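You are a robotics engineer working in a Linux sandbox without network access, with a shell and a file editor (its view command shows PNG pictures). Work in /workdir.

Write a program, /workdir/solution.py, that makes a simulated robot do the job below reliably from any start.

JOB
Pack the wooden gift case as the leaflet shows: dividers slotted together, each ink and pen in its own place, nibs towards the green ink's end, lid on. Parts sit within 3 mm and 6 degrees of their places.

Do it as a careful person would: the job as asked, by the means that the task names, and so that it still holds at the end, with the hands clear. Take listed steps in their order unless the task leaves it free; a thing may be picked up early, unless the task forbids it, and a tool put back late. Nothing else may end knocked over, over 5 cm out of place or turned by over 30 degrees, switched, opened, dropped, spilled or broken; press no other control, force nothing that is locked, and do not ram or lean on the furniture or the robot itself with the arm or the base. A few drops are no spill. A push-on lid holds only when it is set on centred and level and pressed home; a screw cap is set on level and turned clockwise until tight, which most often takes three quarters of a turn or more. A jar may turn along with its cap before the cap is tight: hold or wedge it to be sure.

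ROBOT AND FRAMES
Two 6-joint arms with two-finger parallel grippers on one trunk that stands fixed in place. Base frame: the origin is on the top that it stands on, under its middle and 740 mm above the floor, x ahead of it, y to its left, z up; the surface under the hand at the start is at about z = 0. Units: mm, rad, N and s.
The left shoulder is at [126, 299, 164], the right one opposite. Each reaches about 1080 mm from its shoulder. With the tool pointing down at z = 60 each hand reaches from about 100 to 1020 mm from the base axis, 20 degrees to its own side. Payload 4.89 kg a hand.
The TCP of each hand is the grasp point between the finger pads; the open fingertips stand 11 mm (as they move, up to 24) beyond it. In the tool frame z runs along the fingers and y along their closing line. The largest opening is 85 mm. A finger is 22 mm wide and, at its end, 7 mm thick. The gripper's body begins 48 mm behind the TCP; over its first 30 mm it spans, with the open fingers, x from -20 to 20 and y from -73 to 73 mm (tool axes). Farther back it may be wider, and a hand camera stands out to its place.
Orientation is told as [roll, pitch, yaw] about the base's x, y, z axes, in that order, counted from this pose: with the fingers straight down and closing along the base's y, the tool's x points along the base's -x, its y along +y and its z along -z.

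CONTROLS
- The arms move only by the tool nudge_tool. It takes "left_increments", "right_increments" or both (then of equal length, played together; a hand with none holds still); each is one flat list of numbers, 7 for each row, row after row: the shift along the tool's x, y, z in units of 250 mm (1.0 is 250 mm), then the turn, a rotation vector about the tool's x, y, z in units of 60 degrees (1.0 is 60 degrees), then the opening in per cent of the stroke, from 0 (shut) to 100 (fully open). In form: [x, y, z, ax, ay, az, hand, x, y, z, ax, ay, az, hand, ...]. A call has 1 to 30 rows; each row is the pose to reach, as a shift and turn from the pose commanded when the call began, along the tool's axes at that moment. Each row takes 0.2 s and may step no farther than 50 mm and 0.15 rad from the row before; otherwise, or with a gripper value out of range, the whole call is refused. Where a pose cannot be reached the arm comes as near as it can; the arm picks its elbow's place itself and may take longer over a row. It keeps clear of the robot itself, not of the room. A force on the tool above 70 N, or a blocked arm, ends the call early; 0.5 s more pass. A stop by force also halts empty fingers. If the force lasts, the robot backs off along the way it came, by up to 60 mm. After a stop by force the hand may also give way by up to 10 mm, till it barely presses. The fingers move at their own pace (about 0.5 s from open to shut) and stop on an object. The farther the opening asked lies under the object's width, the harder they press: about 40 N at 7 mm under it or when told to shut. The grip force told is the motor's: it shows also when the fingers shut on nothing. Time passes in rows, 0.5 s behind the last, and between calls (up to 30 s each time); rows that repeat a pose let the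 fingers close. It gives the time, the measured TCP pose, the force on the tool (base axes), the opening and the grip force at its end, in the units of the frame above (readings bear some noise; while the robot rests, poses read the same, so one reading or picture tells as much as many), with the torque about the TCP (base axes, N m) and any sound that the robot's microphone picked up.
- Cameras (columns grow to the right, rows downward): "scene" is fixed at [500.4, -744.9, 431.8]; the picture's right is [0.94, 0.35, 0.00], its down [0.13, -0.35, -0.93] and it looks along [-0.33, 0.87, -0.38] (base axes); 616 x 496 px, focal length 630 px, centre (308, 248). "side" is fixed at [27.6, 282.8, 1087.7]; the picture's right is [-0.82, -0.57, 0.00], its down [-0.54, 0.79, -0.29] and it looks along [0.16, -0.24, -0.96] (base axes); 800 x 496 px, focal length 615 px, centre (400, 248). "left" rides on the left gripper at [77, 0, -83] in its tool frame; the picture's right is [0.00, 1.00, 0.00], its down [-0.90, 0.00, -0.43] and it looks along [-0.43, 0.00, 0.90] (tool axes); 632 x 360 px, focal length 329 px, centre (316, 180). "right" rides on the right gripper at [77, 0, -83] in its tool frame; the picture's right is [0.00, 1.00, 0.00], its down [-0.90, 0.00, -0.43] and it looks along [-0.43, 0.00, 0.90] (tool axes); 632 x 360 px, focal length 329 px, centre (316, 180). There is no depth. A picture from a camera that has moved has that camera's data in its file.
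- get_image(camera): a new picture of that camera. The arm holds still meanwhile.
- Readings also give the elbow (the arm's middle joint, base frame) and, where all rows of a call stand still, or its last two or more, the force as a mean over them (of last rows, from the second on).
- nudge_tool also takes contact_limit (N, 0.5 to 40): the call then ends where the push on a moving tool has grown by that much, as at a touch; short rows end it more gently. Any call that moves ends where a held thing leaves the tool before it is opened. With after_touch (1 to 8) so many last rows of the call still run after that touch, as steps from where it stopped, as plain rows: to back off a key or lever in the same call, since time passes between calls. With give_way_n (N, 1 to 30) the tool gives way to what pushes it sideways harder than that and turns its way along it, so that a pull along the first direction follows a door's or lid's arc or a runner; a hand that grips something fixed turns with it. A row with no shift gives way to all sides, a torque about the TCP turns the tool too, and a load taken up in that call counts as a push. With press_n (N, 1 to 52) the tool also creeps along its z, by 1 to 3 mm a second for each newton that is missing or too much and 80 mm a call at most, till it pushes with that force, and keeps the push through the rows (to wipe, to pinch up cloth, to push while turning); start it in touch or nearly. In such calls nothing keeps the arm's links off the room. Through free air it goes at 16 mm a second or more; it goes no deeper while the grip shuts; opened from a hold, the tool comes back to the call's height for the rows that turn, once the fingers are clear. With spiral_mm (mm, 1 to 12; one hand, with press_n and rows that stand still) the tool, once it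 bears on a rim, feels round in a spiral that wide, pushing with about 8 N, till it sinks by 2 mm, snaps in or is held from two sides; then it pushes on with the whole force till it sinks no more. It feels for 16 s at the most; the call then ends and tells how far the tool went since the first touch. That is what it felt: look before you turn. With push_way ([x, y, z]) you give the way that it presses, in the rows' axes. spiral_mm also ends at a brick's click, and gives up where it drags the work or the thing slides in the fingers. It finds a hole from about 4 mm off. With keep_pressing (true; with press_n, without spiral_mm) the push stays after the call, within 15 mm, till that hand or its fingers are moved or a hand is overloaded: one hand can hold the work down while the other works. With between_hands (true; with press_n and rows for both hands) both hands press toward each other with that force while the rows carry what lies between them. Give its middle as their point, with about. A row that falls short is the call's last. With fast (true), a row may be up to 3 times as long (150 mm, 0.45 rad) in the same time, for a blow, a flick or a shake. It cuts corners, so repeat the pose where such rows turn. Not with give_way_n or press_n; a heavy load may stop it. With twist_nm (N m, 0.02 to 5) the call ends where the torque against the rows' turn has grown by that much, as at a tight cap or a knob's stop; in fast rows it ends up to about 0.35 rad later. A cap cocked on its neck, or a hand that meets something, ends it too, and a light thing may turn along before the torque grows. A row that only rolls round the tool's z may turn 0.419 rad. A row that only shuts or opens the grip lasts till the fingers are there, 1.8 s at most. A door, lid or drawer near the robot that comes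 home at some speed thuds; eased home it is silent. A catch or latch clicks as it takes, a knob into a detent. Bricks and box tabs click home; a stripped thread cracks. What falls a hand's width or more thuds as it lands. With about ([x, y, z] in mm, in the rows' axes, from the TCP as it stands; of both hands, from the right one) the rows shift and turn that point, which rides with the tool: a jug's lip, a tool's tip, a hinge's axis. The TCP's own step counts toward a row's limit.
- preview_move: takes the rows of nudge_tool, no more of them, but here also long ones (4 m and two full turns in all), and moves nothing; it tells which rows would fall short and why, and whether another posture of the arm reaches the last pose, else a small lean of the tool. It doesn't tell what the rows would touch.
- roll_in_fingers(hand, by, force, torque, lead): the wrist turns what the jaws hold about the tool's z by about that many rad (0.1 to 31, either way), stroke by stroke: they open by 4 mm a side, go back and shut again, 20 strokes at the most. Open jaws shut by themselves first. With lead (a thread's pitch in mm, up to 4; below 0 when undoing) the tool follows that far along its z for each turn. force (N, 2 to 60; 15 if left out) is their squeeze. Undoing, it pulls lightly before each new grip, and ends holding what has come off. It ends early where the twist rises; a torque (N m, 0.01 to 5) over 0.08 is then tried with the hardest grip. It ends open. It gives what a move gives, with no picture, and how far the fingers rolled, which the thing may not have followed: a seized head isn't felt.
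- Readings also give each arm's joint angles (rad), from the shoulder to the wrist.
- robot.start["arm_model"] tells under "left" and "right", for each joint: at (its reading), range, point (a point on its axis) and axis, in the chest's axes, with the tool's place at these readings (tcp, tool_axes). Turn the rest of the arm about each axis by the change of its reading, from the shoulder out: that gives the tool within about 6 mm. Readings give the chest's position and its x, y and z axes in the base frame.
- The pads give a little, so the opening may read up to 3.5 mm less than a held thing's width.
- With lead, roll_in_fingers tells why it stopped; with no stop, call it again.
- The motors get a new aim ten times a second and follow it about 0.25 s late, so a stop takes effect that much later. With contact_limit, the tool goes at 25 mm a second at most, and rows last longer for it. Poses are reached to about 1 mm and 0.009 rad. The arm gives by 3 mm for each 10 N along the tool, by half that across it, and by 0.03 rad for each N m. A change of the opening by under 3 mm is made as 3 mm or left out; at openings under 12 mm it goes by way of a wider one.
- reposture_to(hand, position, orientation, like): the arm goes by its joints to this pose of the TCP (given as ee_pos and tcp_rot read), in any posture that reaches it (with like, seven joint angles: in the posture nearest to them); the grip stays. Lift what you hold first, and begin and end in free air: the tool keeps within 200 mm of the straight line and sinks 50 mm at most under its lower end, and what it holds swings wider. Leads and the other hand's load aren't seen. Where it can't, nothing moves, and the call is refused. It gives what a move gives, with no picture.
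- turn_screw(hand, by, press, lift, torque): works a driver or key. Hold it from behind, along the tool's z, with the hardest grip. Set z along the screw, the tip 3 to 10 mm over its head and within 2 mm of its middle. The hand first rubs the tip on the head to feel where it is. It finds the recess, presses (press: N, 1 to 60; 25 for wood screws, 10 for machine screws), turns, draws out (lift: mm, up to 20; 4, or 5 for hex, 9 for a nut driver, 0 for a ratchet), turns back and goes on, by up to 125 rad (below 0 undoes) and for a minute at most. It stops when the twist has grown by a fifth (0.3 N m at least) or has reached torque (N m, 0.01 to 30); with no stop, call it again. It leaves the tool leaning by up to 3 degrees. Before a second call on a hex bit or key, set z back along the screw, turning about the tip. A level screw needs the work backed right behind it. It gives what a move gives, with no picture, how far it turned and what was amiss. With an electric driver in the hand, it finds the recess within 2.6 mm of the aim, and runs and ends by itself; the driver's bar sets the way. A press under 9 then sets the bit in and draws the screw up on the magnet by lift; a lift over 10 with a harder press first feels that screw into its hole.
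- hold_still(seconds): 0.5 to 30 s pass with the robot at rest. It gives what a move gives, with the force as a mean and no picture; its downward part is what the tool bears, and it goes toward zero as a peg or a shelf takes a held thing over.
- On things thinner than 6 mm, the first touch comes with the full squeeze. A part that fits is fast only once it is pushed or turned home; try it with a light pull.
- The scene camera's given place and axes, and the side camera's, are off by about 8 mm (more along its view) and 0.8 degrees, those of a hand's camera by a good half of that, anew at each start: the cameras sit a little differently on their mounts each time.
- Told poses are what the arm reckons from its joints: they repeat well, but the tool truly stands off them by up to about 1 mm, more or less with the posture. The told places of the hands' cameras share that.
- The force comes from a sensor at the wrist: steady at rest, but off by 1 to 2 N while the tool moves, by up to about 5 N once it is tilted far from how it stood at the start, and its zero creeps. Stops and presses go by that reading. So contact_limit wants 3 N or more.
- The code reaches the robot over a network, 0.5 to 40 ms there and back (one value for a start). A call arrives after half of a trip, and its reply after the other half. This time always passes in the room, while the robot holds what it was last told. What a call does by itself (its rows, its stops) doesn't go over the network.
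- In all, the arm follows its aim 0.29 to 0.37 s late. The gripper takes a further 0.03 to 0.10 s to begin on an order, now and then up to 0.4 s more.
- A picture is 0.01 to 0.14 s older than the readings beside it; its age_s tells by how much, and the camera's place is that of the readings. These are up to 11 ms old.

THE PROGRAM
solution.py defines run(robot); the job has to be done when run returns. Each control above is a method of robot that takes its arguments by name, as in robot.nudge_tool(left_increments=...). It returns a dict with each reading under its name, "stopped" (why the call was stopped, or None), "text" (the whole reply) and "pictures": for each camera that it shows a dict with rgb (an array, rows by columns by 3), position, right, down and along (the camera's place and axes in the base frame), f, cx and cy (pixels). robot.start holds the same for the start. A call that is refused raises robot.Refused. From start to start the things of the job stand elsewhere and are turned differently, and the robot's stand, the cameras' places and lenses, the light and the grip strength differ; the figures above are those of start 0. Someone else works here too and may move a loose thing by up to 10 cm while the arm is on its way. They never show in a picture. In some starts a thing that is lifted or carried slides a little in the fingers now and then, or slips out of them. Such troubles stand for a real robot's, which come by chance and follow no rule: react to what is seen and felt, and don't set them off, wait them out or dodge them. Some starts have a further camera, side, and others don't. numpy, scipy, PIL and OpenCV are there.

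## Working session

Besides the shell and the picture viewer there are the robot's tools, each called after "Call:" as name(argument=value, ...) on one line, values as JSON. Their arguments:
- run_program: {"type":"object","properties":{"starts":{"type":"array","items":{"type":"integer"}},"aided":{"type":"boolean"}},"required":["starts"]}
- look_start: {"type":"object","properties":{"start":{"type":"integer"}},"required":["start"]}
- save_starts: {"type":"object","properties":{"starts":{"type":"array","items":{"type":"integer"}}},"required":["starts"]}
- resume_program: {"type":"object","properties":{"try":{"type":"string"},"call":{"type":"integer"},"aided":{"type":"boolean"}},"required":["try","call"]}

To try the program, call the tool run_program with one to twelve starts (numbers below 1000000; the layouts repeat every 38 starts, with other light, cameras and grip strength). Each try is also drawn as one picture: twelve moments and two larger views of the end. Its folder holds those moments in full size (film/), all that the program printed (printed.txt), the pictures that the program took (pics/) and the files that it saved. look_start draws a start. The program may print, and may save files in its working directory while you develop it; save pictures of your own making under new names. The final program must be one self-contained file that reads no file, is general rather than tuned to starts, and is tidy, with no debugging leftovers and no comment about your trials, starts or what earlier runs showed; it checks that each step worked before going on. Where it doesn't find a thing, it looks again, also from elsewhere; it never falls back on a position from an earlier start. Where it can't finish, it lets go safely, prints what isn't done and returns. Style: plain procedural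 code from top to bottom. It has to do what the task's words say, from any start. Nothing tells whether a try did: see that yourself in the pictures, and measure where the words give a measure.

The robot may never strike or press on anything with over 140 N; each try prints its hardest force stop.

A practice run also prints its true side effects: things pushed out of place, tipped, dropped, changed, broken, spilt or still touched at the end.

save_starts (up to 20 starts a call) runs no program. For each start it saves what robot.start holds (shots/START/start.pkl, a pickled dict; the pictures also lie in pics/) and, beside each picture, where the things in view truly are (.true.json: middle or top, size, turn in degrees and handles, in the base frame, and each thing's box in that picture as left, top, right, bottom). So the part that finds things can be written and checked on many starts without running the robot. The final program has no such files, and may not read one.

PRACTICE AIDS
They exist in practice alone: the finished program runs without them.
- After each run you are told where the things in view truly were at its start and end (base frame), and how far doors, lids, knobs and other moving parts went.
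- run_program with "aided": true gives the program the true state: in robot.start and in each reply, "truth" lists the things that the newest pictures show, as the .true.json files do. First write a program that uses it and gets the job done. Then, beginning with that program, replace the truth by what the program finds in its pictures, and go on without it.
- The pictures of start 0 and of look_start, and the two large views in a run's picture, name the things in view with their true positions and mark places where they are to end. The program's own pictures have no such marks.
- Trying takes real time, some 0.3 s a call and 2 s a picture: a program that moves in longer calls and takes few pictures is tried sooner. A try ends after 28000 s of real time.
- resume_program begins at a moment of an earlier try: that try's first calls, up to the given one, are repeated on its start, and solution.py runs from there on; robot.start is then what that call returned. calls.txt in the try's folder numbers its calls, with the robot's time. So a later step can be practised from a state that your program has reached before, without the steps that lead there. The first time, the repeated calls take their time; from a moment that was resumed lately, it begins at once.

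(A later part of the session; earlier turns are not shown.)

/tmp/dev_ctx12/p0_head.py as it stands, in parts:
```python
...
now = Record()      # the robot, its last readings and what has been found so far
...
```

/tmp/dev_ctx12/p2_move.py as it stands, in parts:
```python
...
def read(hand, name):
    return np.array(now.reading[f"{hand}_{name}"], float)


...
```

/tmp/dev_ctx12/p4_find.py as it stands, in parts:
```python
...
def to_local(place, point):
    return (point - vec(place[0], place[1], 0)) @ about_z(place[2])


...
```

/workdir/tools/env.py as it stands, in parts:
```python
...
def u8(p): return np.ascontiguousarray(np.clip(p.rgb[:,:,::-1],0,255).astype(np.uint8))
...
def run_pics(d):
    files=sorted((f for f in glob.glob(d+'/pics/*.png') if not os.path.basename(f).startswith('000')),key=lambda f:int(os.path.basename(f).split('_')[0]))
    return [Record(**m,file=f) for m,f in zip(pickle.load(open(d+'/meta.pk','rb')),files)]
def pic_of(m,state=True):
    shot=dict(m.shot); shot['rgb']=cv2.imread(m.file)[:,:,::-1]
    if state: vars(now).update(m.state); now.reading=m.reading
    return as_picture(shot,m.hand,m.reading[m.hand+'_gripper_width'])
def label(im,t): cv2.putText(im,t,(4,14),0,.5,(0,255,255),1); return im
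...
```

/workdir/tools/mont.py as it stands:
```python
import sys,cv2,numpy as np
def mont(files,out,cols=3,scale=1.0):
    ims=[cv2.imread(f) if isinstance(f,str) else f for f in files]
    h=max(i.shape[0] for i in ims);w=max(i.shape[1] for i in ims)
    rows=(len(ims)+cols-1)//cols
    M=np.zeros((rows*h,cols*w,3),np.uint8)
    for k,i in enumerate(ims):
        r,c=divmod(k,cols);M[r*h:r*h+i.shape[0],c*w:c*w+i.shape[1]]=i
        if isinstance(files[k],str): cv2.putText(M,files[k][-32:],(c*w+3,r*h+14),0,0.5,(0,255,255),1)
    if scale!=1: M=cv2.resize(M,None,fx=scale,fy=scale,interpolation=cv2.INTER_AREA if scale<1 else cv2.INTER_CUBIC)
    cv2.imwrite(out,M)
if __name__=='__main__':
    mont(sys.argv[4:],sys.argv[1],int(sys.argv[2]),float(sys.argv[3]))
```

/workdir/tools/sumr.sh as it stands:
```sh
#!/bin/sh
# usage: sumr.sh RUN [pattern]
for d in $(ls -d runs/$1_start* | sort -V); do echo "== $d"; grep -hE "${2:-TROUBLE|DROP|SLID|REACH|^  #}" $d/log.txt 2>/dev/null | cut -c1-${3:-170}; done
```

Call:
run_program(starts=[166,171,173,178,179,183,185,187], aided=true)

```text
start 166: the program ran to its end; ended at 841 s after 545 calls; force stops 0; side effects: none; picture: runs/072_start166/film.png
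truly, at the start (base frame, mm): wooden gift case middle [351.0, 171.0, 18.0], turned -69.0 degrees; long divider middle [365.0, 400.0, 19.0], turned -90.0 degrees; long divider middle [405.0, 400.0, 19.0], turned -90.0 degrees; notched divider middle [245.0, 400.0, 19.0], turned -90.0 degrees; notched divider middle [285.0, 400.0, 19.0], turned -90.0 degrees; notched divider middle [325.0, 400.0, 19.0], turned -90.0 degrees; small red ink bottle middle [305.0, -122.0, 26.0], turned -47.0 degrees; small orange ink bottle middle [385.0, -33.0, 26.0], turned 4.0 degrees; small yellow ink bottle middle [179.0, -9.0, 26.0], turned -77.0 degrees; small green ink bottle middle [256.0, -42.0, 26.0], turned -93.0 degrees; small teal ink bottle middle [298.0, -264.0, 26.0], turned 128.0 degrees; small blue ink bottle middle [80.0, -145.0, 26.0], turned 119.0 degrees; small purple ink bottle middle [281.0, -338.0, 26.0], turned 61.0 degrees; small pink ink bottle middle [194.0, 218.0, 26.0], turned -37.0 degrees; blue gift pen middle [468.0, 440.0, 23.0], turned -90.0 degrees; red gift pen middle [512.0, 440.0, 23.0], turned -90.0 degrees
truly, at the end (base frame, mm): wooden gift case middle [346.0, 168.0, 18.0], turned -69.0 degrees; long divider middle [376.0, 180.0, 20.0], turned 111.0 degrees; long divider middle [316.0, 157.0, 20.0], turned 111.0 degrees; notched divider middle [362.0, 127.0, 20.0], turned -159.0 degrees; notched divider middle [330.0, 210.0, 20.0], turned 21.0 degrees; notched divider middle [346.0, 168.0, 20.0], turned -159.0 degrees; small red ink bottle middle [305.0, -122.0, 26.0], turned -47.0 degrees; small orange ink bottle middle [385.0, -33.0, 26.0], turned 4.0 degrees; small yellow ink bottle middle [179.0, -9.0, 26.0], turned -77.0 degrees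; small green ink bottle middle [256.0, -42.0, 26.0], turned -93.0 degrees; small teal ink bottle middle [298.0, -264.0, 26.0], turned 128.0 degrees; small blue ink bottle middle [80.0, -145.0, 26.0], turned 119.0 degrees; small purple ink bottle middle [281.0, -338.0, 26.0], turned 61.0 degrees; small pink ink bottle middle [194.0, 218.0, 26.0], turned -37.0 degrees; blue gift pen middle [334.0, 163.0, 30.0], turned 113.0 degrees; red gift pen middle [357.0, 172.0, 30.0], turned 21.0 degrees
blue pen: DROPPED on purpose
blue pen: DROPPED on purpose
red pen: DROPPED on purpose
red pen: DROPPED on purpose

start 171: the program ran to its end; ended at 786 s after 524 calls; force stops 0; side effects: none; picture: runs/072_start171/film.png
truly, at the start (base frame, mm): wooden gift case middle [373.0, 97.0, 18.0], turned -1.0 degrees; long divider middle [365.0, 350.0, 19.0], turned -90.0 degrees; long divider middle [405.0, 350.0, 19.0], turned -90.0 degrees; notched divider middle [245.0, 350.0, 19.0], turned -90.0 degrees; notched divider middle [285.0, 350.0, 19.0], turned -90.0 degrees; notched divider middle [325.0, 350.0, 19.0], turned -90.0 degrees; small red ink bottle middle [178.0, 148.0, 26.0], turned 71.0 degrees; small orange ink bottle middle [80.0, -230.0, 26.0], turned 129.0 degrees; small yellow ink bottle middle [107.0, 48.0, 26.0], turned 166.0 degrees; small green ink bottle middle [369.0, -98.0, 26.0], turned 101.0 degrees; small teal ink bottle middle [295.0, -159.0, 26.0], turned -163.0 degrees; small blue ink bottle middle [228.0, -346.0, 26.0], turned -116.0 degrees; small purple ink bottle middle [442.0, -84.0, 26.0], turned -50.0 degrees; small pink ink bottle middle [251.0, -28.0, 26.0], turned 162.0 degrees; blue gift pen middle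 [468.0, 390.0, 23.0], turned -90.0 degrees; red gift pen middle [512.0, 390.0, 23.0], turned -90.0 degrees
truly, at the end (base frame, mm): wooden gift case middle [366.0, 108.0, 18.0], turned -1.0 degrees; long divider middle [366.0, 76.0, 20.0], turned 179.0 degrees; long divider middle [367.0, 140.0, 20.0], turned 179.0 degrees; notched divider middle [322.0, 108.0, 20.0], turned -91.0 degrees; notched divider middle [411.0, 108.0, 20.0], turned 89.0 degrees; notched divider middle [367.0, 108.0, 20.0], turned 89.0 degrees; small red ink bottle middle [178.0, 148.0, 26.0], turned 71.0 degrees; small orange ink bottle middle [80.0, -230.0, 26.0], turned 129.0 degrees; small yellow ink bottle middle [107.0, 48.0, 26.0], turned 166.0 degrees; small green ink bottle middle [369.0, -98.0, 26.0], turned 101.0 degrees; small teal ink bottle middle [295.0, -159.0, 26.0], turned -163.0 degrees; small blue ink bottle middle [228.0, -346.0, 26.0], turned -116.0 degrees; small purple ink bottle middle [442.0, -84.0, 26.0], turned -50.0 degrees; small pink ink bottle middle [251.0, -28.0, 26.0], turned 162.0 degrees; blue gift pen middle [366.0, 122.0, 30.0], turned -90.0 degrees; red gift pen middle [365.0, 96.0, 30.0], turned -10.0 degrees
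blue pen: DROPPED on purpose
blue pen: DROPPED on purpose
red pen: DROPPED on purpose
red pen: DROPPED on purpose

start 173: the program ran to its end; ended at 855 s after 554 calls; force stops 0; side effects: none; picture: runs/072_start173/film.png
truly, at the start (base frame, mm): wooden gift case middle [283.0, 152.0, 18.0], turned 85.0 degrees; long divider middle [365.0, 400.0, 19.0], turned -90.0 degrees; long divider middle [405.0, 400.0, 19.0], turned -90.0 degrees; notched divider middle [245.0, 400.0, 19.0], turned -90.0 degrees; notched divider middle [285.0, 400.0, 19.0], turned -90.0 degrees; notched divider middle [325.0, 400.0, 19.0], turned -90.0 degrees; small red ink bottle middle [392.0, -311.0, 26.0], turned -3.0 degrees; small orange ink bottle middle [98.0, -90.0, 26.0], turned -151.0 degrees; small yellow ink bottle middle [462.0, 146.0, 26.0], turned -155.0 degrees; small green ink bottle middle [183.0, 9.0, 26.0], turned -173.0 degrees; small teal ink bottle middle [441.0, 54.0, 26.0], turned 56.0 degrees; small blue ink bottle middle [215.0, -178.0, 26.0], turned 22.0 degrees; small purple ink bottle middle [246.0, -284.0, 26.0], turned 45.0 degrees; small pink ink bottle middle [210.0, -103.0, 26.0], turned -65.0 degrees; blue gift pen middle [468.0, 440.0, 23.0], turned -90.0 degrees; red gift pen middle [512.0, 412.0, 24.0], turned -95.0 degrees
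truly, at the end (base frame, mm): wooden gift case middle [279.0, 163.0, 18.0], turned 85.0 degrees; long divider middle [311.0, 160.0, 20.0], turned 85.0 degrees; long divider middle [247.0, 165.0, 20.0], turned 85.0 degrees; notched divider middle [275.0, 119.0, 20.0], turned 175.0 degrees; notched divider middle [282.0, 207.0, 20.0], turned 175.0 degrees; notched divider middle [278.0, 163.0, 20.0], turned 175.0 degrees; small red ink bottle middle [392.0, -311.0, 26.0], turned -3.0 degrees; small orange ink bottle middle [98.0, -90.0, 26.0], turned -151.0 degrees; small yellow ink bottle middle [462.0, 146.0, 26.0], turned -155.0 degrees; small green ink bottle middle [183.0, 9.0, 26.0], turned -173.0 degrees; small teal ink bottle middle [441.0, 54.0, 26.0], turned 56.0 degrees; small blue ink bottle middle [215.0, -178.0, 26.0], turned 22.0 degrees; small purple ink bottle middle [246.0, -284.0, 26.0], turned 45.0 degrees; small pink ink bottle middle [210.0, -103.0, 26.0], turned -65.0 degrees; blue gift pen middle [266.0, 163.0, 30.0], turned -83.0 degrees; red gift pen middle [290.0, 161.0, 30.0], turned -5.0 degrees
blue pen: DROPPED on purpose
blue pen: DROPPED on purpose
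red pen: it slipped out of the fingers
red pen: DROPPED on purpose
red pen: DROPPED on purpose

start 178: the program ran to its end; ended at 845 s after 566 calls; force stops 0; side effects: none; picture: runs/072_start178/film.png
truly, at the start (base frame, mm): wooden gift case middle [231.0, 125.0, 18.0], turned -172.0 degrees; long divider middle [365.0, 350.0, 19.0], turned -90.0 degrees; long divider middle [405.0, 350.0, 19.0], turned -90.0 degrees; notched divider middle [245.0, 350.0, 19.0], turned -90.0 degrees; notched divider middle [285.0, 350.0, 19.0], turned -90.0 degrees; notched divider middle [325.0, 350.0, 19.0], turned -90.0 degrees; small red ink bottle middle [267.0, -90.0, 26.0], turned 33.0 degrees; small orange ink bottle middle [391.0, 4.0, 26.0], turned -78.0 degrees; small yellow ink bottle middle [419.0, 139.0, 26.0], turned 137.0 degrees; small green ink bottle middle [300.0, -229.0, 26.0], turned -82.0 degrees; small teal ink bottle middle [92.0, -248.0, 26.0], turned -7.0 degrees; small blue ink bottle middle [156.0, -174.0, 26.0], turned 99.0 degrees; small purple ink bottle middle [198.0, -258.0, 26.0], turned 143.0 degrees; small pink ink bottle middle [192.0, -99.0, 26.0], turned -170.0 degrees; blue gift pen middle [468.0, 403.0, 23.0], turned -21.0 degrees; red gift pen middle [512.0, 390.0, 23.0], turned -90.0 degrees
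truly, at the end (base frame, mm): wooden gift case middle [228.0, 128.0, 18.0], turned -171.0 degrees; long divider middle [233.0, 96.0, 20.0], turned -172.0 degrees; long divider middle [223.0, 160.0, 20.0], turned -172.0 degrees; notched divider middle [184.0, 122.0, 20.0], turned -82.0 degrees; notched divider middle [272.0, 135.0, 20.0], turned 99.0 degrees; notched divider middle [228.0, 128.0, 20.0], turned 98.0 degrees; small red ink bottle middle [267.0, -90.0, 26.0], turned 33.0 degrees; small orange ink bottle middle [391.0, 4.0, 26.0], turned -78.0 degrees; small yellow ink bottle middle [419.0, 139.0, 26.0], turned 137.0 degrees; small green ink bottle middle [300.0, -229.0, 26.0], turned -82.0 degrees; small teal ink bottle middle [92.0, -248.0, 26.0], turned -7.0 degrees; small blue ink bottle middle [156.0, -174.0, 26.0], turned 99.0 degrees; small purple ink bottle middle [198.0, -258.0, 26.0], turned 143.0 degrees; small pink ink bottle middle [192.0, -99.0, 26.0], turned -170.0 degrees; blue gift pen middle [226.0, 140.0, 30.0], turned 99.0 degrees; red gift pen middle [229.0, 116.0, 30.0], turned -25.0 degrees
blue pen: DROPPED on purpose
blue pen: DROPPED on purpose
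red pen: DROPPED on purpose
red pen: DROPPED on purpose

start 179: the program ran to its end; ended at 733 s after 510 calls; force stops 0; side effects: none; picture: runs/072_start179/film.png
truly, at the start (base frame, mm): wooden gift case middle [322.0, -84.0, 18.0], turned -170.0 degrees; long divider middle [365.0, 200.0, 19.0], turned -90.0 degrees; long divider middle [405.0, 200.0, 19.0], turned -90.0 degrees; notched divider middle [245.0, 200.0, 19.0], turned -90.0 degrees; notched divider middle [285.0, 200.0, 19.0], turned -90.0 degrees; notched divider middle [325.0, 200.0, 19.0], turned -90.0 degrees; small red ink bottle middle [216.0, -413.0, 26.0], turned 97.0 degrees; small orange ink bottle middle [427.0, -219.0, 26.0], turned -81.0 degrees; small yellow ink bottle middle [470.0, -47.0, 26.0], turned -114.0 degrees; small green ink bottle middle [426.0, -297.0, 26.0], turned -158.0 degrees; small teal ink bottle middle [307.0, -257.0, 26.0], turned 84.0 degrees; small blue ink bottle middle [181.0, -531.0, 26.0], turned 163.0 degrees; small purple ink bottle middle [158.0, -106.0, 26.0], turned 51.0 degrees; small pink ink bottle middle [313.0, -322.0, 26.0], turned 37.0 degrees; blue gift pen middle [468.0, 240.0, 23.0], turned -90.0 degrees; red gift pen middle [512.0, 240.0, 23.0], turned -90.0 degrees
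truly, at the end (base frame, mm): wooden gift case middle [315.0, -79.0, 18.0], turned -170.0 degrees; long divider middle [320.0, -110.0, 20.0], turned 10.0 degrees; long divider middle [309.0, -47.0, 20.0], turned 10.0 degrees; notched divider middle [271.0, -86.0, 20.0], turned -80.0 degrees; notched divider middle [359.0, -71.0, 20.0], turned -80.0 degrees; notched divider middle [314.0, -79.0, 20.0], turned -80.0 degrees; small red ink bottle middle [216.0, -413.0, 26.0], turned 97.0 degrees; small orange ink bottle middle [427.0, -219.0, 26.0], turned -81.0 degrees; small yellow ink bottle middle [470.0, -47.0, 26.0], turned -114.0 degrees; small green ink bottle middle [426.0, -297.0, 26.0], turned -158.0 degrees; small teal ink bottle middle [307.0, -257.0, 26.0], turned 84.0 degrees; small blue ink bottle middle [181.0, -531.0, 26.0], turned 163.0 degrees; small purple ink bottle middle [158.0, -106.0, 26.0], turned 51.0 degrees; small pink ink bottle middle [313.0, -322.0, 26.0], turned 37.0 degrees; blue gift pen middle [312.0, -66.0, 30.0], turned -80.0 degrees; red gift pen middle [317.0, -90.0, 30.0], turned -80.0 degrees
blue pen: DROPPED on purpose
blue pen: DROPPED on purpose
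red pen: DROPPED on purpose
red pen: DROPPED on purpose

start 183: the program ran to its end; ended at 647 s after 438 calls; force stops 0; side effects: none; picture: runs/072_start183/film.png
truly, at the start (base frame, mm): wooden gift case middle [305.0, 12.0, 18.0], turned -12.0 degrees; long divider middle [365.0, 250.0, 19.0], turned -90.0 degrees; long divider middle [405.0, 250.0, 19.0], turned -90.0 degrees; notched divider middle [245.0, 250.0, 19.0], turned -90.0 degrees; notched divider middle [285.0, 250.0, 19.0], turned -90.0 degrees; notched divider middle [325.0, 250.0, 19.0], turned -90.0 degrees; small red ink bottle middle [360.0, -128.0, 26.0], turned 78.0 degrees; small orange ink bottle middle [260.0, -210.0, 26.0], turned -33.0 degrees; small yellow ink bottle middle [432.0, -446.0, 26.0], turned 133.0 degrees; small green ink bottle middle [297.0, -303.0, 26.0], turned -77.0 degrees; small teal ink bottle middle [429.0, -147.0, 26.0], turned 142.0 degrees; small blue ink bottle middle [287.0, -136.0, 26.0], turned -166.0 degrees; small purple ink bottle middle [209.0, -364.0, 26.0], turned 48.0 degrees; small pink ink bottle middle [160.0, -243.0, 26.0], turned 36.0 degrees; blue gift pen middle [468.0, 290.0, 23.0], turned -90.0 degrees; red gift pen middle [512.0, 290.0, 23.0], turned -90.0 degrees
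truly, at the end (base frame, mm): wooden gift case middle [291.0, 21.0, 18.0], turned -12.0 degrees; long divider middle [298.0, 52.0, 20.0], turned -12.0 degrees; long divider middle [284.0, -10.0, 20.0], turned -12.0 degrees; notched divider middle [334.0, 12.0, 20.0], turned -102.0 degrees; notched divider middle [248.0, 30.0, 20.0], turned -102.0 degrees; notched divider middle [291.0, 21.0, 20.0], turned -102.0 degrees; small red ink bottle middle [360.0, -128.0, 26.0], turned 78.0 degrees; small orange ink bottle middle [260.0, -210.0, 26.0], turned -33.0 degrees; small yellow ink bottle middle [432.0, -446.0, 26.0], turned 133.0 degrees; small green ink bottle middle [297.0, -303.0, 26.0], turned -77.0 degrees; small teal ink bottle middle [429.0, -147.0, 26.0], turned 142.0 degrees; small blue ink bottle middle [287.0, -136.0, 26.0], turned -166.0 degrees; small purple ink bottle middle [209.0, -364.0, 26.0], turned 48.0 degrees; small pink ink bottle middle [160.0, -243.0, 26.0], turned 36.0 degrees; blue gift pen middle [380.0, 132.0, 4.0], turned -86.0 degrees; red gift pen middle [512.0, 290.0, 23.0], turned -90.0 degrees
long divider 1: it slipped out of the fingers
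blue pen: DROPPED on purpose
blue pen: it lies where the fingers have no room
blue pen: it lies where the fingers have no room
blue pen: the pen cannot be looked at
blue pen: it lies where the fingers have no room
blue pen: it lies where the fingers have no room
blue pen: the pen cannot be looked at
blue pen: it lies where the fingers have no room
blue pen: the pen cannot be looked at
blue pen: it lies where the fingers have no room

start 185: the program ran to its end; ended at 776 s after 510 calls; force stops 0; side effects: none; picture: runs/072_start185/film.png
truly, at the start (base frame, mm): wooden gift case middle [197.0, 107.0, 18.0], turned -3.0 degrees; long divider middle [315.0, 350.0, 19.0], turned -90.0 degrees; long divider middle [355.0, 350.0, 19.0], turned -90.0 degrees; notched divider middle [195.0, 350.0, 19.0], turned -90.0 degrees; notched divider middle [235.0, 350.0, 19.0], turned -90.0 degrees; notched divider middle [275.0, 350.0, 19.0], turned -90.0 degrees; small red ink bottle middle [113.0, -201.0, 26.0], turned -84.0 degrees; small orange ink bottle middle [190.0, -131.0, 26.0], turned 78.0 degrees; small yellow ink bottle middle [263.0, -69.0, 26.0], turned 144.0 degrees; small green ink bottle middle [251.0, -262.0, 26.0], turned -60.0 degrees; small teal ink bottle middle [193.0, -384.0, 26.0], turned -35.0 degrees; small blue ink bottle middle [405.0, 0.0, 26.0], turned 120.0 degrees; small purple ink bottle middle [329.0, -25.0, 26.0], turned 180.0 degrees; small pink ink bottle middle [401.0, -77.0, 26.0], turned -130.0 degrees; blue gift pen middle [418.0, 390.0, 23.0], turned -90.0 degrees; red gift pen middle [461.0, 408.0, 23.0], turned -98.0 degrees
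truly, at the end (base frame, mm): wooden gift case middle [196.0, 112.0, 18.0], turned -2.0 degrees; long divider middle [197.0, 143.0, 20.0], turned 178.0 degrees; long divider middle [195.0, 79.0, 20.0], turned 178.0 degrees; notched divider middle [240.0, 110.0, 20.0], turned -92.0 degrees; notched divider middle [152.0, 113.0, 20.0], turned -92.0 degrees; notched divider middle [196.0, 111.0, 20.0], turned -92.0 degrees; small red ink bottle middle [113.0, -201.0, 26.0], turned -84.0 degrees; small orange ink bottle middle [190.0, -131.0, 26.0], turned 78.0 degrees; small yellow ink bottle middle [263.0, -69.0, 26.0], turned 144.0 degrees; small green ink bottle middle [251.0, -262.0, 26.0], turned -60.0 degrees; small teal ink bottle middle [193.0, -384.0, 26.0], turned -35.0 degrees; small blue ink bottle middle [405.0, 0.0, 26.0], turned 120.0 degrees; small purple ink bottle middle [329.0, -25.0, 26.0], turned 180.0 degrees; small pink ink bottle middle [401.0, -77.0, 26.0], turned -130.0 degrees; blue gift pen middle [197.0, 99.0, 30.0], turned 88.0 degrees; red gift pen middle [197.0, 125.0, 30.0], turned 177.0 degrees
blue pen: DROPPED on purpose
blue pen: DROPPED on purpose
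red pen: DROPPED on purpose
red pen: DROPPED on purpose

start 187: the program ran to its end; ended at 772 s after 493 calls; force stops 0; side effects: none; picture: runs/072_start187/film.png
truly, at the start (base frame, mm): wooden gift case middle [452.0, 99.0, 18.0], turned 176.0 degrees; long divider middle [365.0, 300.0, 19.0], turned -90.0 degrees; long divider middle [405.0, 300.0, 19.0], turned -90.0 degrees; notched divider middle [245.0, 300.0, 19.0], turned -90.0 degrees; notched divider middle [285.0, 300.0, 19.0], turned -90.0 degrees; notched divider middle [325.0, 300.0, 19.0], turned -90.0 degrees; small red ink bottle middle [183.0, 106.0, 26.0], turned -25.0 degrees; small orange ink bottle middle [282.0, -163.0, 26.0], turned 134.0 degrees; small yellow ink bottle middle [482.0, -41.0, 26.0], turned 124.0 degrees; small green ink bottle middle [190.0, 7.0, 26.0], turned -36.0 degrees; small teal ink bottle middle [166.0, -129.0, 26.0], turned -151.0 degrees; small blue ink bottle middle [344.0, -427.0, 26.0], turned -98.0 degrees; small purple ink bottle middle [89.0, -170.0, 26.0], turned 118.0 degrees; small pink ink bottle middle [385.0, -101.0, 26.0], turned -134.0 degrees; blue gift pen middle [468.0, 340.0, 23.0], turned -90.0 degrees; red gift pen middle [512.0, 340.0, 23.0], turned -90.0 degrees
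truly, at the end (base frame, mm): wooden gift case middle [454.0, 106.0, 18.0], turned 180.0 degrees; long divider middle [454.0, 138.0, 20.0], turned 180.0 degrees; long divider middle [454.0, 74.0, 20.0], turned 180.0 degrees; notched divider middle [498.0, 106.0, 20.0], turned 90.0 degrees; notched divider middle [410.0, 107.0, 20.0], turned -90.0 degrees; notched divider middle [454.0, 106.0, 20.0], turned 89.0 degrees; small red ink bottle middle [183.0, 106.0, 26.0], turned -25.0 degrees; small orange ink bottle middle [282.0, -163.0, 26.0], turned 134.0 degrees; small yellow ink bottle middle [482.0, -41.0, 26.0], turned 124.0 degrees; small green ink bottle middle [190.0, 7.0, 26.0], turned -36.0 degrees; small teal ink bottle middle [166.0, -129.0, 26.0], turned -151.0 degrees; small blue ink bottle middle [344.0, -427.0, 26.0], turned -98.0 degrees; small purple ink bottle middle [89.0, -170.0, 26.0], turned 118.0 degrees; small pink ink bottle middle [385.0, -101.0, 26.0], turned -134.0 degrees; blue gift pen middle [459.0, 117.0, 30.0], turned -92.0 degrees; red gift pen middle [512.0, 340.0, 23.0], turned -90.0 degrees
blue pen: DROPPED on purpose
blue pen: DROPPED on purpose
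blue pen: the fingers met something on their way down
blue pen: the fingers did not get hold of it
blue pen: it lies where the fingers have no room
blue pen: it lies where the fingers have no room
blue pen: it lies where the fingers have no room
blue pen: it lies where the fingers have no room
blue pen: it lies where the fingers have no room
blue pen: it lies where the fingers have no room
```

```bash
cd /workdir && sh tools/sumr.sh 072 "TROUBLE|stray|pinch|RESULT|push|behind" 150 | grep -v "DROPPED" | awk '{ if ($0 ~ /stray/ && $0 !~ /\[\[/) next; print }' | head -150
```

```text
== runs/072_start166
[277 403s] stray 0.46 [435.48 253.75  24.55] [ 0.68  0.67 -0.3 ] [[1.4, 0.5, -0.1]]
[277 403s] pinch 0 6.0
[329 489s] stray 0.42 [391.71 216.81  35.  ] [-0.27  0.96  0.02] [[1.1, -0.6, 2.0]]
[329 489s] pinch 0 -0.29
[374 567s] RESULT blue pen True
[415 628s] stray 0.44 [497.98 358.71  18.78] [-0.12  0.96  0.24] [[-0.2, 0.1, 2.3]]
[415 628s] pinch 0 6.0
[469 716s] stray 0.39 [514.16 427.82  21.5 ] [-0.    1.   -0.05] [[-1.9, 0.2, 2.4]]
[543 837s] RESULT red pen True
== runs/072_start171
[273 396s] stray 0.37 [4.5173e+02 2.3141e+02 4.0000e-01] [-0.99  0.11 -0.03] [[-4.5, 0.9, 3.5]]
[273 396s] pinch -40 1.23
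[322 474s] stray 0.43 [435.95 242.87   4.  ] [0.77 0.64 0.03] [[0.2, -1.3, -0.0]]
[322 474s] pinch 16 4.03
[383 571s] RESULT blue pen True
[420 622s] stray 0.36 [510.17 397.01  21.92] [ 0.02  1.   -0.07] [[-4.0, -1.9, 0.8]]
[459 676s] stray 0.4 [511.77 330.38  19.24] [-0.03  0.96  0.28] [[1.4, -0.2, 2.5]]
[459 676s] pinch -8 6.0
[522 782s] RESULT red pen True
== runs/072_start173
[277 404s] stray 0.43 [420.31 266.5    1.5 ] [-1.    0.07 -0.  ] [[-5.8, 1.1, 2.5]]
[277 404s] pinch 0 1.5
[326 483s] stray 0.48 [435.18 306.93   2.  ] [-0.08  1.    0.03] [[2.1, -1.0, 1.9]]
[326 483s] pinch -32 0.66
[373 562s] RESULT blue pen True
[391 594s] TROUBLE red pen it slipped out of the fingers
[412 616s] stray 0.45 [510.71 432.23  22.69] [ 0.01  1.   -0.07] [[-2.3, -0.3, 1.2]]
[454 688s] stray 0.47 [509.72 390.69  22.72] [-0.12  0.94  0.31] [[0.0, -0.2, 2.4]]
[454 688s] pinch -20 6.0
[505 776s] stray 0.47 [438.83 256.54  14.64] [ 0.98  0.08 -0.19] [[2.7, -1.8, 1.9]]
[505 776s] pinch 0 6.0
[552 851s] RESULT red pen True
== runs/072_start178
[315 438s] stray 0.4 [265.45 160.77  38.5 ] [-1.    0.08 -0.05] [[-0.5, 0.7, -1.5]]
[315 438s] pinch -4 2.98
[362 518s] stray 0.5 [451.9  288.97   7.  ] [-0.28  0.96  0.04] [[-0.0, -0.1, 0.0]]
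[362 518s] pinch 0 6.0
[425 620s] RESULT blue pen True
[460 670s] stray 0.51 [474.66 286.02  15.23] [-0.4  0.9  0.2] [[-0.9, 0.1, 1.0]]
[460 670s] pinch 0 6.0
[516 764s] stray 0.5 [513.02 391.35  20.5 ] [0.   1.   0.01] [[0.7, 0.0, 2.5]]
[564 839s] RESULT red pen True
== runs/072_start179
[267 364s] stray 0.3 [326.66 -42.81  38.83] [-1.    0.07 -0.04] [[-1.2, -0.9, -0.9]]
[267 364s] pinch 0 3.0
[313 437s] stray 0.44 [404.54  66.73   3.57] [0.79 0.61 0.  ] [[-3.1, 0.2, 0.4]]
[313 437s] pinch 0 3.52
[374 534s] RESULT blue pen True
[408 582s] stray 0.37 [434.65  22.83   1.  ] [-0.87  0.49  0.01] [[1.2, -0.7, 3.0]]
[408 582s] pinch 0 0.8
[460 657s] stray 0.32 [511.4  239.74  22.13] [ 0.03  1.   -0.04] [[-8.8, -0.9, 1.5]]
[507 726s] RESULT red pen True
== runs/072_start183
[102 119s] TROUBLE long divider 1 it slipped out of the fingers
[308 444s] stray 0.56 [378.51 132.97   1.  ] [ 0.99  0.11 -0.02] [[1.3, -1.1, 3.0]]
[308 444s] pinch 0 -11.37
[308 444s] TROUBLE blue pen it lies where the fingers have no room
[326 476s] stray 0.58 [380.44 132.7    4.93] [ 0.99  0.11 -0.04] [[-0.5, -0.6, -0.9]]
[326 476s] pinch -40 -6.11
[326 476s] TROUBLE blue pen it lies where the fingers have no room
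[341 501s] TROUBLE blue pen the pen cannot be looked at
[357 523s] stray 0.49 [377.77 132.39   3.72] [ 0.99  0.1  -0.02] [[2.2, -0.6, 0.3]]
[357 523s] pinch 0 -8.57
[357 523s] TROUBLE blue pen it lies where the fingers have no room
[374 548s] stray 0.57 [383.51 133.05   5.27] [ 0.99  0.1  -0.08] [[-3.5, -0.7, -1.6]]
[374 548s] pinch -40 -4.67
[374 548s] TROUBLE blue pen it lies where the fingers have no room
[388 568s] TROUBLE blue pen the pen cannot be looked at
[404 590s] stray 0.55 [379.67 132.67   3.43] [ 0.99  0.1  -0.06] [[0.2, -0.7, 0.6]]
[404 590s] pinch -40 -7.14
[404 590s] TROUBLE blue pen it lies where the fingers have no room
[419 616s] TROUBLE blue pen the pen cannot be looked at
[435 637s] stray 0.51 [381.71 132.84   4.07] [ 0.99  0.1  -0.04] [[-1.8, -0.7, -0.1]]
[435 637s] pinch -40 -6.92
[435 637s] TROUBLE blue pen it lies where the fingers have no room
[435 637s] RESULT blue pen False
== runs/072_start185
[274 398s] stray 0.48 [419.24 393.25  19.5 ] [-0.  1.  0.] [[-0.2, 0.2, 3.5]]
[312 452s] stray 0.47 [417.65 378.19  23.36] [-0.03  1.   -0.05] [[-2.2, 0.7, 0.5]]
[345 506s] RESULT blue pen True
[385 565s] stray 0.48 [437.1  318.68  23.09] [0.25 0.92 0.29] [[0.2, 0.2, -0.2]]
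[385 565s] pinch 0 6.0
[439 653s] stray 0.43 [252.22 148.79  36.1 ] [0.8  0.6  0.02] [[-9.8, -1.1, 1.1]]
[439 653s] pinch 0 0.85
[508 772s] RESULT red pen True
== runs/072_start187
[276 404s] stray 0.35 [449.69 282.39  27.48] [-0.07  0.93  0.36] [[0.7, -0.3, 0.3]]
[276 404s] pinch 0 2.75
[333 513s] stray 0.39 [455.85 112.34  30.5 ] [-1.    0.04  0.02] [[-0.1, -1.7, -0.5]]
[333 513s] pinch 0 3.0
[338 530s] TROUBLE blue pen the fingers met something on their way down
[363 575s] stray 0.39 [455.32 113.53  28.98] [ 1.   -0.02 -0.06] [[0.6, 0.5, 1.1]]
[363 575s] pinch -24 3.0
[369 590s] TROUBLE blue pen the fingers did not get hold of it
[390 615s] stray 0.32 [447.23 116.72  27.24] [-1.    0.02 -0.  ] [[-11.8, -0.5, 2.7]]
[390 615s] pinch 0 -7.78
[390 615s] TROUBLE blue pen it lies where the fingers have no room
[410 645s] stray 0.36 [459.26 115.74  32.58] [ 1.   -0.01 -0.05] [[-0.1, 1.3, -2.6]]
[410 645s] pinch -40 -1.11
[410 645s] TROUBLE blue pen it lies where the fingers have no room
[430 674s] stray 0.35 [455.89 115.89  33.  ] [ 1.   -0.01  0.03] [[3.0, 1.1, -3.1]]
[430 674s] pinch 40 -1.17
[430 674s] TROUBLE blue pen it lies where the fingers have no room
[450 703s] stray 0.36 [455.94 116.14  29.  ] [-1.    0.02 -0.01] [[-3.1, -0.9, 1.0]]
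[450 703s] pinch 0 -6.12
[450 703s] TROUBLE blue pen it lies where the fingers have no room
[470 732s] stray 0.37 [459.51 116.21  30.05] [ 1.   -0.02 -0.02] [[-0.5, 0.8, -0.1]]
[470 732s] pinch 0 -5.31
[470 732s] TROUBLE blue pen it lies where the fingers have no room
[490 761s] stray 0.38 [459.43 116.22  31.88] [ 1.   -0.01 -0.04] [[-0.4, 0.8, -1.9]]
[490 761s] pinch -40 -2.16
[490 761s] TROUBLE blue pen it lies where the fingers have no room
[490 761s] RESULT blue pen False
```

```bash
cd /workdir && sed -n '/=====/,$p' runs/072_start187/log.txt | cut -c1-200 | head -40; cat > /tmp/p5.py <<'EOF'
exec(open('/workdir/tools/env.py').read())
ims=[]
for d,ns in (('072_start187',(333,363,390)),('072_start183',(308,))):
    M=run_pics('/workdir/runs/'+d)
    for n in ns:
        m=[m for m in M if m.n<=n][-2]; p=pic_of(m)
        c=[k for k in m.truth if 'case' in k['name']]; b=[k for k in m.truth if 'blue gift' in k['name']][0]
        print(d,m.n,now.case.round(3),np.degrees(now.case[2]).round(1),c[0]['centre'],c[0]['yaw'],to_local(now.case,np.array(b['centre'])).round(1),b['tilt'])
        im=u8(p); im=(255*(im/255.)**0.7).astype(np.uint8); ims.append(label(im,d[-3:]+' '+str(m.n)))
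cv2.imwrite('/workdir/view/a.png',np.vstack([np.hstack(ims[:2]),np.hstack(ims[2:])]))
EOF
python3 /tmp/p5.py
```

```text
[233 334s] ===== blue pen
[242 347s] pen 0.10399289 0.13819551 [467.49 339.22   4.71]
[253 371s] DROP [485.8 267.1 114. ]
[253 371s] TROUBLE blue pen DROPPED on purpose
[253 371s] STEP blue pen
[267 386s] stray 0.36 [450.6  281.47  29.44]
[276 404s] stray 0.35 [449.69 282.39  27.48] [-0.07  0.93  0.36] [[0.7, -0.3, 0.3]]
[276 404s] pinch 0 2.75
[297 444s] pen 0.0805341 0.11405425 [468.19 339.58   4.71]
[308 468s] DROP [466.1  88.9 119.8]
[308 468s] TROUBLE blue pen DROPPED on purpose
[308 468s] STEP blue pen
[326 504s] stray 0.36 [475.81 111.72  29.51]
[333 513s] stray 0.39 [455.85 112.34  30.5 ] [-1.    0.04  0.02] [[-0.1, -1.7, -0.5]]
[333 513s] pinch 0 3.0
[338 530s] TROUBLE blue pen the fingers met something on their way down
[338 530s] STEP blue pen
[356 566s] stray 0.39 [456.15 113.28  28.78]
[363 575s] stray 0.39 [455.32 113.53  28.98] [ 1.   -0.02 -0.06] [[0.6, 0.5, 1.1]]
[363 575s] pinch -24 3.0
[369 590s] TROUBLE blue pen the fingers did not get hold of it
[369 590s] STEP blue pen
[383 606s] stray 0.35 [456.78 116.29  29.84]
[390 615s] stray 0.32 [447.23 116.72  27.24] [-1.    0.02 -0.  ] [[-11.8, -0.5, 2.7]]
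[390 615s] pinch 0 -7.78
[390 615s] TROUBLE blue pen it lies where the fingers have no room
[390 615s] STEP blue pen
[403 635s] stray 0.43 [477.53 115.97  36.52]
[410 645s] stray 0.36 [459.26 115.74  32.58] [ 1.   -0.01 -0.05] [[-0.1, 1.3, -2.6]]
[410 645s] pinch -40 -1.11
[410 645s] TROUBLE blue pen it lies where the fingers have no room
[410 645s] STEP blue pen
[423 665s] stray 0.4 [469.8  116.3   34.58]
[430 674s] stray 0.35 [455.89 115.89  33.  ] [ 1.   -0.01  0.03] [[3.0, 1.1, -3.1]]
[430 674s] pinch 40 -1.17
[430 674s] TROUBLE blue pen it lies where the fingers have no room
[430 674s] STEP blue pen
[443 694s] stray 0.45 [481.96 116.15  38.54]
[450 703s] stray 0.36 [455.94 116.14  29.  ] [-1.    0.02 -0.01] [[-3.1, -0.9, 1.0]]
[450 703s] pinch 0 -6.12
072_start187 329 [449.483 100.691   3.076] 176.2 [451.0, 102.0, 18.0] 177.0 [ -5.6 -13.7  30. ] 89
072_start187 359 [449.483 100.691   3.076] 176.2 [451.0, 102.0, 18.0] 177.0 [ -5.6 -13.7  30. ] 89
072_start187 386 [449.483 100.691   3.076] 176.2 [454.0, 106.0, 18.0] 180.0 [ -8.4 -16.9  30. ] 89
072_start183 305 [290.226  19.264   2.928] 167.8 [291.0, 21.0, 18.0] -12.0 [ -63.9 -129.2    4. ] 88
```

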